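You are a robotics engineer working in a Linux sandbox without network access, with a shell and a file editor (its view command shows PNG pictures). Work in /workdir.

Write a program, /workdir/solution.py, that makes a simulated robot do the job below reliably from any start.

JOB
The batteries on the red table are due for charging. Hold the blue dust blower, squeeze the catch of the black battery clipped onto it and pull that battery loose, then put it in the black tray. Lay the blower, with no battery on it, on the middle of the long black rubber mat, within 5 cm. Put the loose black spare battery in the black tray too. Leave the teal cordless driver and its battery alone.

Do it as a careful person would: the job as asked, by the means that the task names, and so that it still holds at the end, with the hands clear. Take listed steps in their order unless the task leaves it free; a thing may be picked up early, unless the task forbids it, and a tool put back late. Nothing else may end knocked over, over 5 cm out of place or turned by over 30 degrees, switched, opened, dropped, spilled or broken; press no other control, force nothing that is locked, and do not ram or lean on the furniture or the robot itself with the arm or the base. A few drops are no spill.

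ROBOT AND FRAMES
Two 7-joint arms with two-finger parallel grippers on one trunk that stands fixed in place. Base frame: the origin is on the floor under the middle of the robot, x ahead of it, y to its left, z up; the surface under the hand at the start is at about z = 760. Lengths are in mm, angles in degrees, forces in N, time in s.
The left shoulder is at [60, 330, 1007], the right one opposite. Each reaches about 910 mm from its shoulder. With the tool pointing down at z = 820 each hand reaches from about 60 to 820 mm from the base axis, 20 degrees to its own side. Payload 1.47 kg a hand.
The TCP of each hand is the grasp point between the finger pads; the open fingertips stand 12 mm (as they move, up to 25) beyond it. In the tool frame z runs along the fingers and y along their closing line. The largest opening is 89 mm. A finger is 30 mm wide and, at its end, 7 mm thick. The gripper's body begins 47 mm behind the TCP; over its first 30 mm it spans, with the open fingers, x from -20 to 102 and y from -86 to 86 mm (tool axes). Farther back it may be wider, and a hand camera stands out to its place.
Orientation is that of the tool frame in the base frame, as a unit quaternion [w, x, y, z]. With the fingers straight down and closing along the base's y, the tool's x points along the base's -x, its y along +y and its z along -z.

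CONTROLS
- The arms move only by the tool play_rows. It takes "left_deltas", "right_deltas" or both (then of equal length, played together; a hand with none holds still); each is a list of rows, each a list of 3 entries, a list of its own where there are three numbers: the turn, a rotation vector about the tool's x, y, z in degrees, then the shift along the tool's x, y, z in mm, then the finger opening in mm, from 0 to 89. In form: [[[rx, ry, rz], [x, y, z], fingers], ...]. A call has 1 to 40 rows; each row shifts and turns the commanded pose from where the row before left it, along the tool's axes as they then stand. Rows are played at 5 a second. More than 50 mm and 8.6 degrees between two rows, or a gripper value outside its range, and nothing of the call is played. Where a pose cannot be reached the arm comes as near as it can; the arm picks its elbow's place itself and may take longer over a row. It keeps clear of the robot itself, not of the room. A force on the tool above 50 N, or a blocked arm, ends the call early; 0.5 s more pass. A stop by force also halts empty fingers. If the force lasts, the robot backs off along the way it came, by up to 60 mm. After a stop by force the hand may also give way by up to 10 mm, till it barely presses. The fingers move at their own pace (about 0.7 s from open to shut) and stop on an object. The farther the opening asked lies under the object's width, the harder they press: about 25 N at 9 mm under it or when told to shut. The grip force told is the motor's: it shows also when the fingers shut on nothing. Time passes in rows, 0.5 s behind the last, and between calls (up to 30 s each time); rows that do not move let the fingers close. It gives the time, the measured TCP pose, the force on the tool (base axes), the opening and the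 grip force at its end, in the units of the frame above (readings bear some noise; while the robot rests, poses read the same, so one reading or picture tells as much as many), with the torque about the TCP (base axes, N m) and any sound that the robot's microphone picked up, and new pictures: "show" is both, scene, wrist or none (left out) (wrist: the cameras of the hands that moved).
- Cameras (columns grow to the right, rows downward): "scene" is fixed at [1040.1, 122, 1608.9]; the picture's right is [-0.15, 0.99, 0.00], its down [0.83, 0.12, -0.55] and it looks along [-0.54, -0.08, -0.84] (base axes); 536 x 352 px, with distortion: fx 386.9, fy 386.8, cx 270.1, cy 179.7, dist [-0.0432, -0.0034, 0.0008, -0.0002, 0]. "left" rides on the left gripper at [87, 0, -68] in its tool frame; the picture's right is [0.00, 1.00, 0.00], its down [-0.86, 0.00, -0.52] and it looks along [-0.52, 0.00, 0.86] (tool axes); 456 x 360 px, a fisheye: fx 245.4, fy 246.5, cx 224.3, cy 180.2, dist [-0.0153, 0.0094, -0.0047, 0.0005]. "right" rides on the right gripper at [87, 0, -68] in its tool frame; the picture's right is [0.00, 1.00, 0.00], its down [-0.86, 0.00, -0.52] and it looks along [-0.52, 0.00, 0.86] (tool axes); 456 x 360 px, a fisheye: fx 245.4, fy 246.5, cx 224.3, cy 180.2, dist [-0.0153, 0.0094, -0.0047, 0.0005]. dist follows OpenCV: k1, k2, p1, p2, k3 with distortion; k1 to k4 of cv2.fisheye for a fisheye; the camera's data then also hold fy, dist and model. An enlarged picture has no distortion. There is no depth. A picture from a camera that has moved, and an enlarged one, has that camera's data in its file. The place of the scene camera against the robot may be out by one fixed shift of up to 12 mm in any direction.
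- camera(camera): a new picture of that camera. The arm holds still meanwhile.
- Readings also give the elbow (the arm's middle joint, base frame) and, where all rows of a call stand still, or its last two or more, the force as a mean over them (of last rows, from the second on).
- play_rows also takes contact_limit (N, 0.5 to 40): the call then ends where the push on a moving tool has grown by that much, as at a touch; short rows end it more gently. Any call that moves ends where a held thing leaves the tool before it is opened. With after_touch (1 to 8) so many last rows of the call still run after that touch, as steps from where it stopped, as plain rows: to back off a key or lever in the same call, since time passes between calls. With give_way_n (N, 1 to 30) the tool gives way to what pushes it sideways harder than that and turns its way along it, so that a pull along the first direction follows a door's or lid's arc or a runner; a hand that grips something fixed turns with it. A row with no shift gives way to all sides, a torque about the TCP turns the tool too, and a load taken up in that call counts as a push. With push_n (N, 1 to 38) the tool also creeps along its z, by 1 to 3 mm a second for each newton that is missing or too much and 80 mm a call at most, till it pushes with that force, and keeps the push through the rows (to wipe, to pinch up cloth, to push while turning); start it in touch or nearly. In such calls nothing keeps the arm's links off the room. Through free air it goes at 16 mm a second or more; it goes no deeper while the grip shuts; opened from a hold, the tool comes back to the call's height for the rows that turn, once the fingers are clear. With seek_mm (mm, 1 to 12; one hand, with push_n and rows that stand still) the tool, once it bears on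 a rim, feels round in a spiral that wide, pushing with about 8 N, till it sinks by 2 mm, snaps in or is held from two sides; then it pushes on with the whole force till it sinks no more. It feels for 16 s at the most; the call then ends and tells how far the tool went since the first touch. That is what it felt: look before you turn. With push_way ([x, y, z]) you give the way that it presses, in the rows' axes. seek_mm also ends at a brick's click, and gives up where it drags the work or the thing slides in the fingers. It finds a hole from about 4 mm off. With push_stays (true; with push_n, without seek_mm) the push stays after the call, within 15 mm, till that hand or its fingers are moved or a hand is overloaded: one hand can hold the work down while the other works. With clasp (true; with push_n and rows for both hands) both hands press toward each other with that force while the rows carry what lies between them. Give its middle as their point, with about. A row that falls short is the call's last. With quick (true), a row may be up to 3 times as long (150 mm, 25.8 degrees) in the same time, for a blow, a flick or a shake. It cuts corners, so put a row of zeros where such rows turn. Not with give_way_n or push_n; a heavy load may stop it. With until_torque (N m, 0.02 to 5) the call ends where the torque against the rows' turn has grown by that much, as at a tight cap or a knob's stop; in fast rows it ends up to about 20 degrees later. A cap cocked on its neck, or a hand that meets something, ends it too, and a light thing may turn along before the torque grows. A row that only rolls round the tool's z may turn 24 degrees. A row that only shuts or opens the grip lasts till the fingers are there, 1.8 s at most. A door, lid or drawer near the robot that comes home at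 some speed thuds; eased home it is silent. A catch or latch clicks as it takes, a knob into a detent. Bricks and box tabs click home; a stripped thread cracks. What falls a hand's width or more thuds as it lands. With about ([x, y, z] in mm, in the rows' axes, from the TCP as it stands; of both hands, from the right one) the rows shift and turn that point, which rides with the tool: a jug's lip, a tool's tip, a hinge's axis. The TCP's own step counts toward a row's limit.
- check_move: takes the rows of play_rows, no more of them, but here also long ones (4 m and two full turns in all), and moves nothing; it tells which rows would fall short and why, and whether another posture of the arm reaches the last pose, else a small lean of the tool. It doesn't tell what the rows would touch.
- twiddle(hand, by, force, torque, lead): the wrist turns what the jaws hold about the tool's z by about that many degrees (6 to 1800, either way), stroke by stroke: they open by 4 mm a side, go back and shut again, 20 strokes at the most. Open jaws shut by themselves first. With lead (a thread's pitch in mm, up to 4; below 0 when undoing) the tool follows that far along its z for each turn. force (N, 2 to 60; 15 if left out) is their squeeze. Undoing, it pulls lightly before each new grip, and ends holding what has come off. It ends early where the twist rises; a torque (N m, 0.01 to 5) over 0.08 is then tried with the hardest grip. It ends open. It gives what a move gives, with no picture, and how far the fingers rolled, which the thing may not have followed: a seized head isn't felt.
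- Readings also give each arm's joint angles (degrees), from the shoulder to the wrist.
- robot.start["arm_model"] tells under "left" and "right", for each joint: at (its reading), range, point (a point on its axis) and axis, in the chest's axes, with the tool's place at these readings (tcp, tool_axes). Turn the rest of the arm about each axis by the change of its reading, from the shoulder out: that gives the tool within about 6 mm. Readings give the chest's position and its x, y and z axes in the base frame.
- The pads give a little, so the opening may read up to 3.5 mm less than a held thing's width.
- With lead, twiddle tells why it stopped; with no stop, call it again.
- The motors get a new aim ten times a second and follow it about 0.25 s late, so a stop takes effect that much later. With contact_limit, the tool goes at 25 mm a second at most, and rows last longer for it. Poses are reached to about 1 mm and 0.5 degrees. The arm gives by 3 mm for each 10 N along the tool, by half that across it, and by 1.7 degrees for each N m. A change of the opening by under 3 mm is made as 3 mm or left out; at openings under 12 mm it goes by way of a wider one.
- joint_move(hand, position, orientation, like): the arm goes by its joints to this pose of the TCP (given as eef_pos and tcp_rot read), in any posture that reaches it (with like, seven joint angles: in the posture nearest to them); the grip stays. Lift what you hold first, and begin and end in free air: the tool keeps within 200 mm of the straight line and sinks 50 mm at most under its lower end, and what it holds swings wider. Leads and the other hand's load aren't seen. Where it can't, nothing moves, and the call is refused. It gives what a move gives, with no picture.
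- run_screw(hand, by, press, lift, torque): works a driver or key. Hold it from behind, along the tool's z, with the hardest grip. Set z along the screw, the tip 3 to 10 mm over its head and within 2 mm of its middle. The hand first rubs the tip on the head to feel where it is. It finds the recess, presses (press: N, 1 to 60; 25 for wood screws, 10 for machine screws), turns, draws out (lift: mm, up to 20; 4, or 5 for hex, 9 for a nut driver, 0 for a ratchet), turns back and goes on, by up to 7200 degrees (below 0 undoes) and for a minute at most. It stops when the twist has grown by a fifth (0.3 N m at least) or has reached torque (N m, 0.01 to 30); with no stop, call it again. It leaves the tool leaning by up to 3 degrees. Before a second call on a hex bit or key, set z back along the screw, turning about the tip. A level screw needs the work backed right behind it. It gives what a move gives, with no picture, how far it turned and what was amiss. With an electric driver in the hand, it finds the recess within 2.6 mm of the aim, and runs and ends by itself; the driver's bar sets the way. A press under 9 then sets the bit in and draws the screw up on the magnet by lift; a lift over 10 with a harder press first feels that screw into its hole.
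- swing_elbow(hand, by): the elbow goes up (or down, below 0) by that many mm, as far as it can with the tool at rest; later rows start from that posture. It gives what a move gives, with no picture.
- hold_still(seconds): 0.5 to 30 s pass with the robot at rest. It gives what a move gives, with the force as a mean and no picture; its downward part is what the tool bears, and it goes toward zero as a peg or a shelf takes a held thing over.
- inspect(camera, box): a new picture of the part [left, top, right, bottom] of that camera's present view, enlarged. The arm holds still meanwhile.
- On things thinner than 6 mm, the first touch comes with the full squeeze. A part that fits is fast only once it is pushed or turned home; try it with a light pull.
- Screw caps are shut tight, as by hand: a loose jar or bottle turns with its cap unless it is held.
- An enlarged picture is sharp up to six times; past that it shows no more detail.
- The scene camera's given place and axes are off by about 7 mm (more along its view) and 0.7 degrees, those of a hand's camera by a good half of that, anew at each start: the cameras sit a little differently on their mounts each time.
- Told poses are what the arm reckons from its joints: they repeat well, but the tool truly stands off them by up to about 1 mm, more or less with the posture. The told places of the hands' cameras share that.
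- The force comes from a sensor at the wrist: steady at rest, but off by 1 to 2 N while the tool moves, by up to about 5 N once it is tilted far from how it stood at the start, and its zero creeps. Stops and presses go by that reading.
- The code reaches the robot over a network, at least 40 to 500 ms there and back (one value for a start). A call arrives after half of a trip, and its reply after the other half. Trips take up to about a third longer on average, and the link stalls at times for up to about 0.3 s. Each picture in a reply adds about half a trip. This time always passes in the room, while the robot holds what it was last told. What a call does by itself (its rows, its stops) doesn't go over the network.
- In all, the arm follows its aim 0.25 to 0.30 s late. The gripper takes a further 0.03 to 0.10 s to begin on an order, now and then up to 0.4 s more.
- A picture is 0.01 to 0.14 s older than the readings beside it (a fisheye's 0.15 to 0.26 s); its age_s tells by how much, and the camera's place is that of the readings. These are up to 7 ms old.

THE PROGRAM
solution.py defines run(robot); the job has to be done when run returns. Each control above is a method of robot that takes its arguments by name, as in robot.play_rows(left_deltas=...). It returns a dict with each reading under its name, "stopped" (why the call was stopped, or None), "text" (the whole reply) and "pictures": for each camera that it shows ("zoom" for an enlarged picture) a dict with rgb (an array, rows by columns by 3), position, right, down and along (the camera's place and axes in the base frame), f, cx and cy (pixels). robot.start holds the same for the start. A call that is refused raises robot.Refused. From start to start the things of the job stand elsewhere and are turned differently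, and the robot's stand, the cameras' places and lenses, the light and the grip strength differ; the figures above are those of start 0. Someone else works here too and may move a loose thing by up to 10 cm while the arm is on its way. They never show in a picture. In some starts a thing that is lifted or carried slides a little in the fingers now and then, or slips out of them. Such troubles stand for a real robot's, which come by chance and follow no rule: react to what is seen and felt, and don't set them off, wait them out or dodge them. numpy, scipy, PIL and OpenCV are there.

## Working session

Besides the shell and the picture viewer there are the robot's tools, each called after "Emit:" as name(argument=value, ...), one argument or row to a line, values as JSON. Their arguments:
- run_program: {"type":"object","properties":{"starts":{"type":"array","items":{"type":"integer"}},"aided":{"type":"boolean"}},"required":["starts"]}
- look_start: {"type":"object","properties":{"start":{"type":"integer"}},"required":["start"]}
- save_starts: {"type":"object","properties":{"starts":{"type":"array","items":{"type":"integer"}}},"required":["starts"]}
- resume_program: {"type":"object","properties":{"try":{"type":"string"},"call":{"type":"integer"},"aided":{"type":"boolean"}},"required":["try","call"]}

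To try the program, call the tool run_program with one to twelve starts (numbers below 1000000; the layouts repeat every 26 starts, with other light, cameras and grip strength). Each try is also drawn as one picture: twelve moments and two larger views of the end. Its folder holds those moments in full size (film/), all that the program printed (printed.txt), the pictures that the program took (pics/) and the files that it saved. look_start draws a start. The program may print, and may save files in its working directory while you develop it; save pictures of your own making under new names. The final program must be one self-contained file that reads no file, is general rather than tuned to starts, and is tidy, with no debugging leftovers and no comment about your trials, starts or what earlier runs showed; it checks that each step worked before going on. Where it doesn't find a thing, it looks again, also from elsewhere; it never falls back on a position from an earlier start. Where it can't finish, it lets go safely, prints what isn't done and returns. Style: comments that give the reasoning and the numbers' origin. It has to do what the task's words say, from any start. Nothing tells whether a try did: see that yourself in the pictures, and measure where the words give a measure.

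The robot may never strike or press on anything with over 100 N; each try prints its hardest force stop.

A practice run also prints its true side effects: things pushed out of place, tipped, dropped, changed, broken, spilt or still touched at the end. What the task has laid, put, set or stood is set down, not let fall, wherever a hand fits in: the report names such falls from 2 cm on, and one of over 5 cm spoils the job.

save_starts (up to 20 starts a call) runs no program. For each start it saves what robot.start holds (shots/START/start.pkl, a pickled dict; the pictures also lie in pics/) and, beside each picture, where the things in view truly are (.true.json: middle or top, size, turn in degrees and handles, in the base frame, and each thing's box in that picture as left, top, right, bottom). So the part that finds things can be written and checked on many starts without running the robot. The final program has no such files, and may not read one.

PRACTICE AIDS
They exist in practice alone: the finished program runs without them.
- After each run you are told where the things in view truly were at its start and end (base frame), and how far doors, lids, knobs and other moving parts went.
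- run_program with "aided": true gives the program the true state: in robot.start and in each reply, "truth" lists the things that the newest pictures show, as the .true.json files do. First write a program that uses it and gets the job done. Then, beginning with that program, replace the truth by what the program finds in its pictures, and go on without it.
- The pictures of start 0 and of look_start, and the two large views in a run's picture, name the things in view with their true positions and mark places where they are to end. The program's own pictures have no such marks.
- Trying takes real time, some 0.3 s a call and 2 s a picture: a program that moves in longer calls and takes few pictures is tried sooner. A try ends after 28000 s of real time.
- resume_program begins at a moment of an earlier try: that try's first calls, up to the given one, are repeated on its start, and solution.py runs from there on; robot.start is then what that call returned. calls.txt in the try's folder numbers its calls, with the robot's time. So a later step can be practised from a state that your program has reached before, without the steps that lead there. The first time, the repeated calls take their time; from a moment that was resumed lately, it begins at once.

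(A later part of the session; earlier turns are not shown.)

View /workdir/runs/037_start91006/film.png

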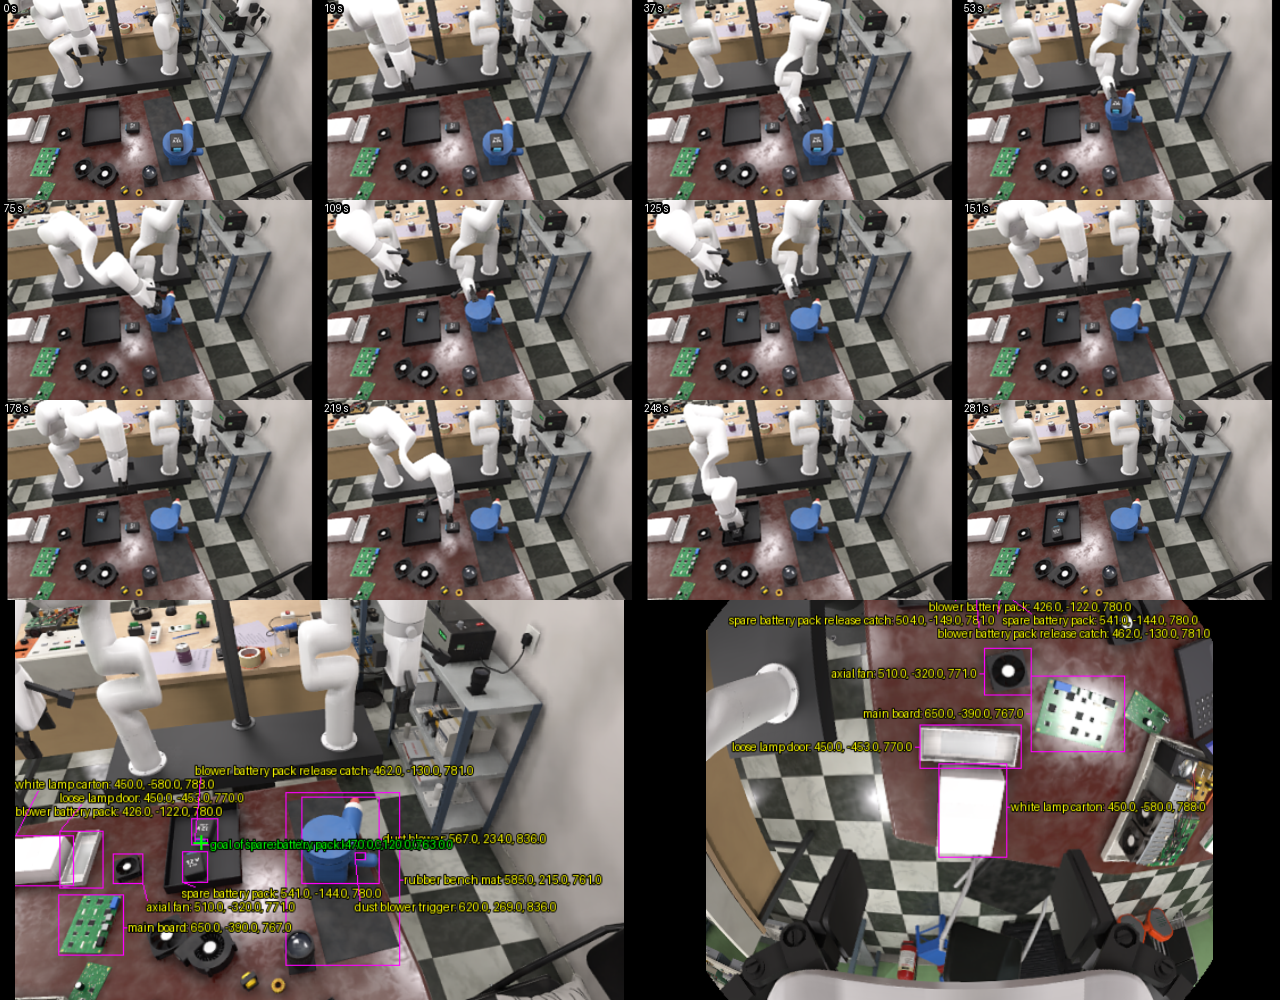

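View /workdir/runs/037_start91019/film.png

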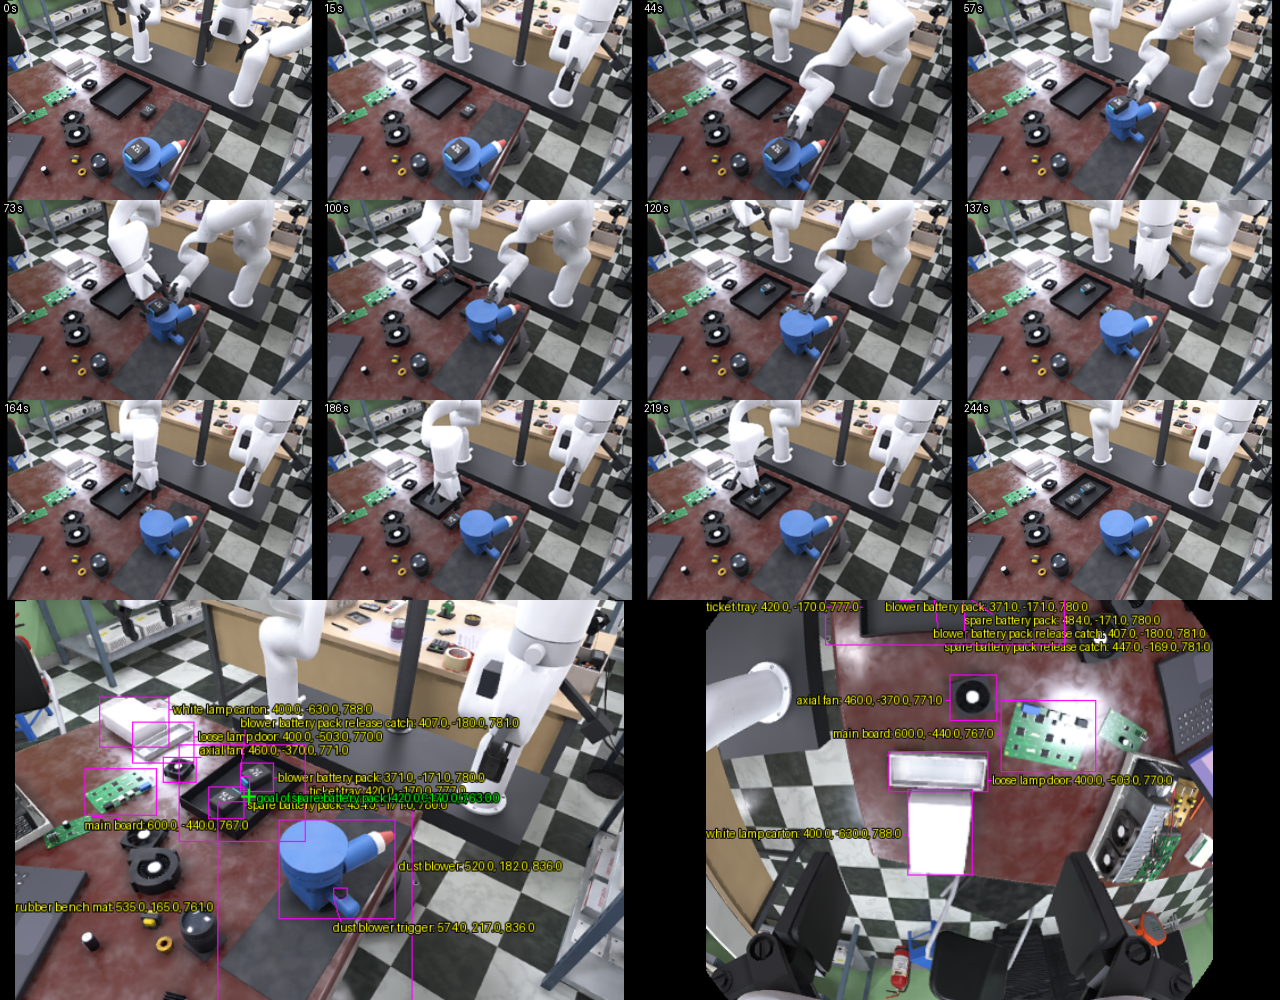

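```bash
cd /workdir; python3 - <<EOF
from PIL import Image
a=['runs/037_start91006/pics/%s_right.png'%n for n in ('085','096','114')]
b=['runs/037_start91019/pics/%s_right.png'%n for n in ('076','081','083')]
c=['runs/037_start91019/pics/%s_right.png'%n for n in ('092','094','108')]
W,H=456,360
im=Image.new('RGB',(3*W,3*H))
for r,row in enumerate((a,b,c)):
    for k,f in enumerate(row):
        im.paste(Image.open(f).convert('RGB').resize((W,H)),(k*W,r*H))
im.save('dev/classify_last.png')
EOF
sed -n 1000,1223p solution.py
```

```text
        raise Trouble("the blower does not come to lie on the middle of the mat")

    # ---- the batteries

    def close_in(self, arm, grip, battery):
        """Brings the fingers round the battery, with two more looks, as it may have been moved.

        Gives where it was last seen, or None, and whether it is now gripped."""
        floor = battery.p[2] - half_height(battery.R)
        others = [pose for pose in self.batteries if apart(pose, battery)[0] > 45]
        pose = grip.pose
        for distance in (110, 45):
            seen = (arm.move(pose.back(distance), touch=4)
                    and battery_near(arm.look(), battery, floor, others))
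            if not seen or max(apart(seen, battery)) > 14:     # more than the plan has room for
                break
            pose, battery = pose.following(battery, seen), seen
        else:
            if arm.move(pose.back(40), pose.back(12), touch=4) and arm.move(pose, step=2, touch=3):
                arm.grip(0)
                if -4 < arm.gap - grip.width < 7:       # wider if aslant, or on an unpressed catch
                    return seen, True
                arm.grip(grip.opening)
            self.failed_grips.append(pose)
        if (arm.pose.p - pose.p) @ pose.R[:, 2] > -100:
            arm.move(pose.back(110), touch=8)
        return seen or None, False

    def unclip(self):
        """Squeezes the catch and pulls; gives the battery's pose in the hand's hold, or None if it fell."""
        arm = self.right
        for tilt in (12, 12, 16, 8, 12):
            if not self.blower_sits_firm():
                self.release_blower()
                self.hold_blower()
            seat = Pose(self.blower.out(SEAT), self.blower.R)
            self.travel(arm, squeeze_grip(seat, tilt).pose.back(200), SQUEEZE_POSTURE)
            found = distinct(self.on_blower(arm.look()))
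            if not found:
                return None
            battery = found[0]
            battery, gripped = self.close_in(arm, squeeze_grip(battery, tilt), battery)
            if not gripped:
                continue
            start, unloaded = arm.pose, arm.load
            # Freed, it comes off with 15 N and weighs 2 N; far more means that the catch still holds.
            if (arm.move(start.shifted(20 * Z), step=1.5, touch=25) and arm.load - unloaded < 7
                    and arm.move(start.shifted(45 * Z), step=5, touch=10) and arm.gap > 2 * BATTERY[0] - 5):
                return battery.following(start, arm.pose)
            if arm.gap > 2 * BATTERY[0] - 5:
                arm.move(start, step=2, touch=30)
            arm.grip(OPEN)
            arm.move(arm.pose.back(110), step=10, touch=8)
        raise Trouble("the battery does not come off the blower")

    def choose_grip(self, battery):
        """The hand, grip and posture that take the battery most easily and keep clear of the room."""
        room, plans = self.room(without=battery), []
        grips, costs = zip(*loose_grips(battery))
        for arm, extra in ((self.right, 0), (self.left, 20)):
            joints, strain = arm.postures([grip.pose for grip in grips])
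            reached = np.isfinite(strain) & arm.solve([grip.pose.back(110) for grip in grips], joints)[1]
            for i in np.flatnonzero(reached):
                tried = sum(max(apart(grips[i].pose, pose)) < 20 for pose in self.failed_grips)
                cost = costs[i] + crowding(room, grips[i], arm.body(joints[i])) + strain[i] / 12
                plans.append((cost + extra + 30 * tried, arm, grips[i], joints[i]))
        if not plans:
            raise Trouble("a battery lies out of both hands' reach")
        return min(plans, key=lambda plan: plan[0])[1:]

    def lift(self, arm, unloaded):
        """Lifts a gripped battery a little.  It weighs 2 N; if the tray's 3 N come along, lets go again."""
        start = arm.pose
        if arm.move(start.shifted(10 * Z), step=3, touch=8) and arm.load - unloaded < 3.7:
            return True
        self.failed_grips.append(start)
        arm.move(start, step=2, touch=3)
        arm.let_off()
        return False

    def choose_slot(self, arm, battery, room):
        """The battery's pose in the tray: well clear of everything, toward an end, turned little."""
        choices = grid([-65, -45, 0, 45, 65], [-25, 0, 25], np.arange(-90, 91, 15))
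        slots = []
        for along, across, angle in choices:
            R = turn(Z, angle) @ flattened(battery.R)
            slots.append(Pose(self.tray.out([along, across, 0]), R).at_height(TABLE + SHEET + half_height(R)))
        tools = [arm.pose.following(battery, slot) for slot in slots]
        _, reached = arm.solve(tools, arm.joints)
        if not reached.any():
            raise Trouble(f"the {arm.side} hand can't reach into the tray")
        hand = hand_points(min(OPEN, arm.gap + 20))

        def cost(i):
            space = clearance(room, np.vstack([slots[i].out(BATTERY_POINTS), tools[i].out(hand)]))
            along, across, angle = np.abs(choices[i])
            return -3 * space - along / 5 + across / 10 + angle / 8

        return slots[min(np.flatnonzero(reached), key=cost)]

    def carry_battery(self, arm, battery, slot, room):
        """Carries it over the slot, as low as the things on the way allow; True if it arrives."""
        start = arm.pose
        load = np.vstack([BATTERY_POINTS, BATTERY_POINTS - SLIDE * Z @ battery.R,
                          battery.into(start.out(hand_points(arm.gap)))])
        way, heights = between(battery, slot, 25), []
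        for pose in way:
            lowest = RIM + 11 + SLIDE + half_height(pose.R)
            blocked = (z for z in lowest + np.arange(180, -1, -12)
                       if clearance(room, pose.at_height(z).out(load), 11) < 11)
            heights.append(next(blocked, lowest - 12) + 12)
        heights = maximum_filter1d(heights, 3)             # up a step early, down a step late
        heights[0] = max(heights[0], battery.p[2])
        tools = [start.following(battery, pose.at_height(z)) for pose, z in zip(way, heights)]
        return arm.move(tools[0], step=5, touch=8) and arm.move(*tools[1:], touch=5)

    def stow(self, arm, battery):
        """Puts the held battery in the tray; True if it is then seen lying there."""
        start, width = arm.pose, arm.gap
        for attempt in range(3):
            room, held = self.room(), battery.following(start, arm.pose)
            slot = self.choose_slot(arm, held, room)
            down = start.following(battery, slot)
            if self.carry_battery(arm, held, slot, room):
                arm.move(down.shifted(-8 * Z), step=2, touch=3)
                if arm.pose.p[2] < down.p[2] + SLIDE + 3:  # the rim or a battery would stop it at 32
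                    break
            if arm.gap < width - 12:                       # it has slipped out
                break
            # Something is in the way, so the tray may have been moved: look again from above.
            arm.move(arm.pose.shifted(50 * Z), step=10)
            arm.rise()
            self.see_tray(arm.look())
        else:
            arm.lower()
        arm.let_off()
        arm.rise()
        view = arm.look()
        self.see_tray(view)
        seen = battery_near(view, slot, FLOOR, self.batteries)
        if seen:
            self.batteries.append(seen)
        return bool(seen) and self.in_tray(seen)

    def see_tray(self, view):
        hidden = [(self.mat, [box(-MAT, MAT, 50)])] if self.mat else []
        self.tray = find_rectangle(view, TRAY, hidden) or self.tray

    def gather(self, count, last=None):
        """Sees to it that `count` batteries lie in the tray, leaving the one at `last` for last."""
        for attempt in itertools.count():
            loose = [pose for pose in self.batteries if not self.in_tray(pose)]
            if len(self.batteries) - len(loose) >= count:
                return
            if not loose:
                raise Trouble("a battery is not to be seen")
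            if attempt == 12:
                raise Trouble("a battery can't be brought into the tray")
            battery = max(loose, key=lambda pose: apart(pose, last or self.tray)[0])
            arm, grip, joints = self.choose_grip(battery)
            self.travel(arm, grip.pose.back(110), [joints])
            arm.grip(grip.opening)
            unloaded = arm.load
            seen, gripped = self.close_in(arm, grip, battery)
            self.batteries = [pose for pose in self.batteries if pose is not battery]
            start = arm.pose
            if gripped and self.lift(arm, unloaded):
                self.stow(arm, seen.following(start, arm.pose))
            if gripped or seen is None:
                self.survey(2)
            else:
                self.batteries.append(seen)

    # ---- the steps

    def take_battery_off(self):
        self.survey(2)
        spare = next((pose for pose in self.batteries if pose.p[2] < BLOWER_TOP), None)
        self.batteries = [pose for pose in self.batteries if pose.p[2] < BLOWER_TOP]
        # Nearer to the robot and to the right than the mat's middle, both hands reach the blower
        # well, and with the catch pointing just right of ahead they keep out of each other's way.
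        spot = self.mat.out([-45, -35, 0])
        for _ in range(3):
            self.carry_blower(level(*spot[:2], BLOWER_FOOT, -14))
            battery = self.unclip()
            if battery is not None and self.stow(self.right, battery):
                return
            # It has slipped out of the fingers: either back onto the blower or onto the table.
            self.release_blower()
            self.survey(2)
            if all(pose.p[2] < BLOWER_TOP for pose in self.batteries):
                return self.gather(1, last=spare)
            self.batteries = [pose for pose in self.batteries if pose.p[2] < BLOWER_TOP]
        raise Trouble("the battery stays on the blower")

    def let_go(self):
        """Sets down whatever is still held, and parks both hands high over the table's near edge."""
        if self.pinch_gap:
            self.left.move(self.left.pose.at_height(PINCH_HEIGHT), step=2, touch=14)
            self.release_blower()
        for arm in (self.right, self.left):
            if arm.opening == 0:
                arm.lower()
                arm.let_off()
        for arm in (self.right, self.left):
            arm.travel(arm.parking)


def run(robot):
    job = Job(robot)
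    steps = [("the blower's battery pulled off and put in the tray", job.take_battery_off),
             ("the blower laid on the middle of the mat", job.lay_blower),
             ("the spare battery put in the tray", lambda: job.gather(2)),
             ("a last check that the blower still lies in place", job.lay_blower)]
    try:
        while steps:
            steps[0][1]()
            steps.pop(0)
    except (Trouble, robot.Refused) as trouble:
        print(f"Stopped, as {trouble}.  Not done: {'; '.join(name for name, _ in steps)}.")
    try:
        job.let_go()
    except (Trouble, robot.Refused) as trouble:
        print(f"The hands are not parked, as {trouble}.")
```

View /workdir/dev/classify_last.png

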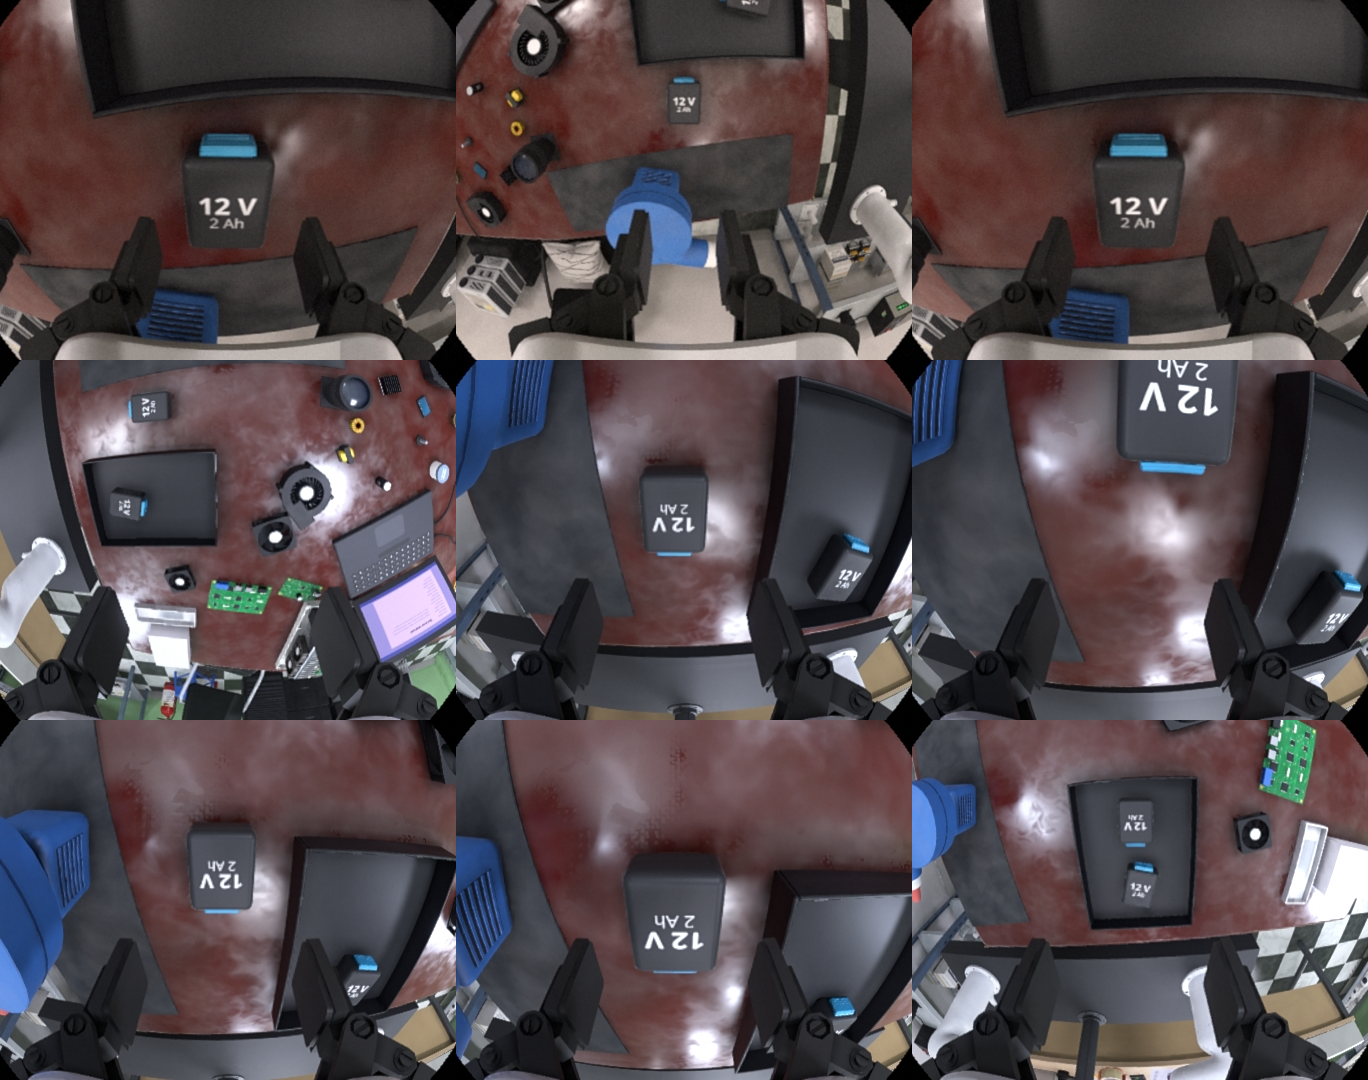

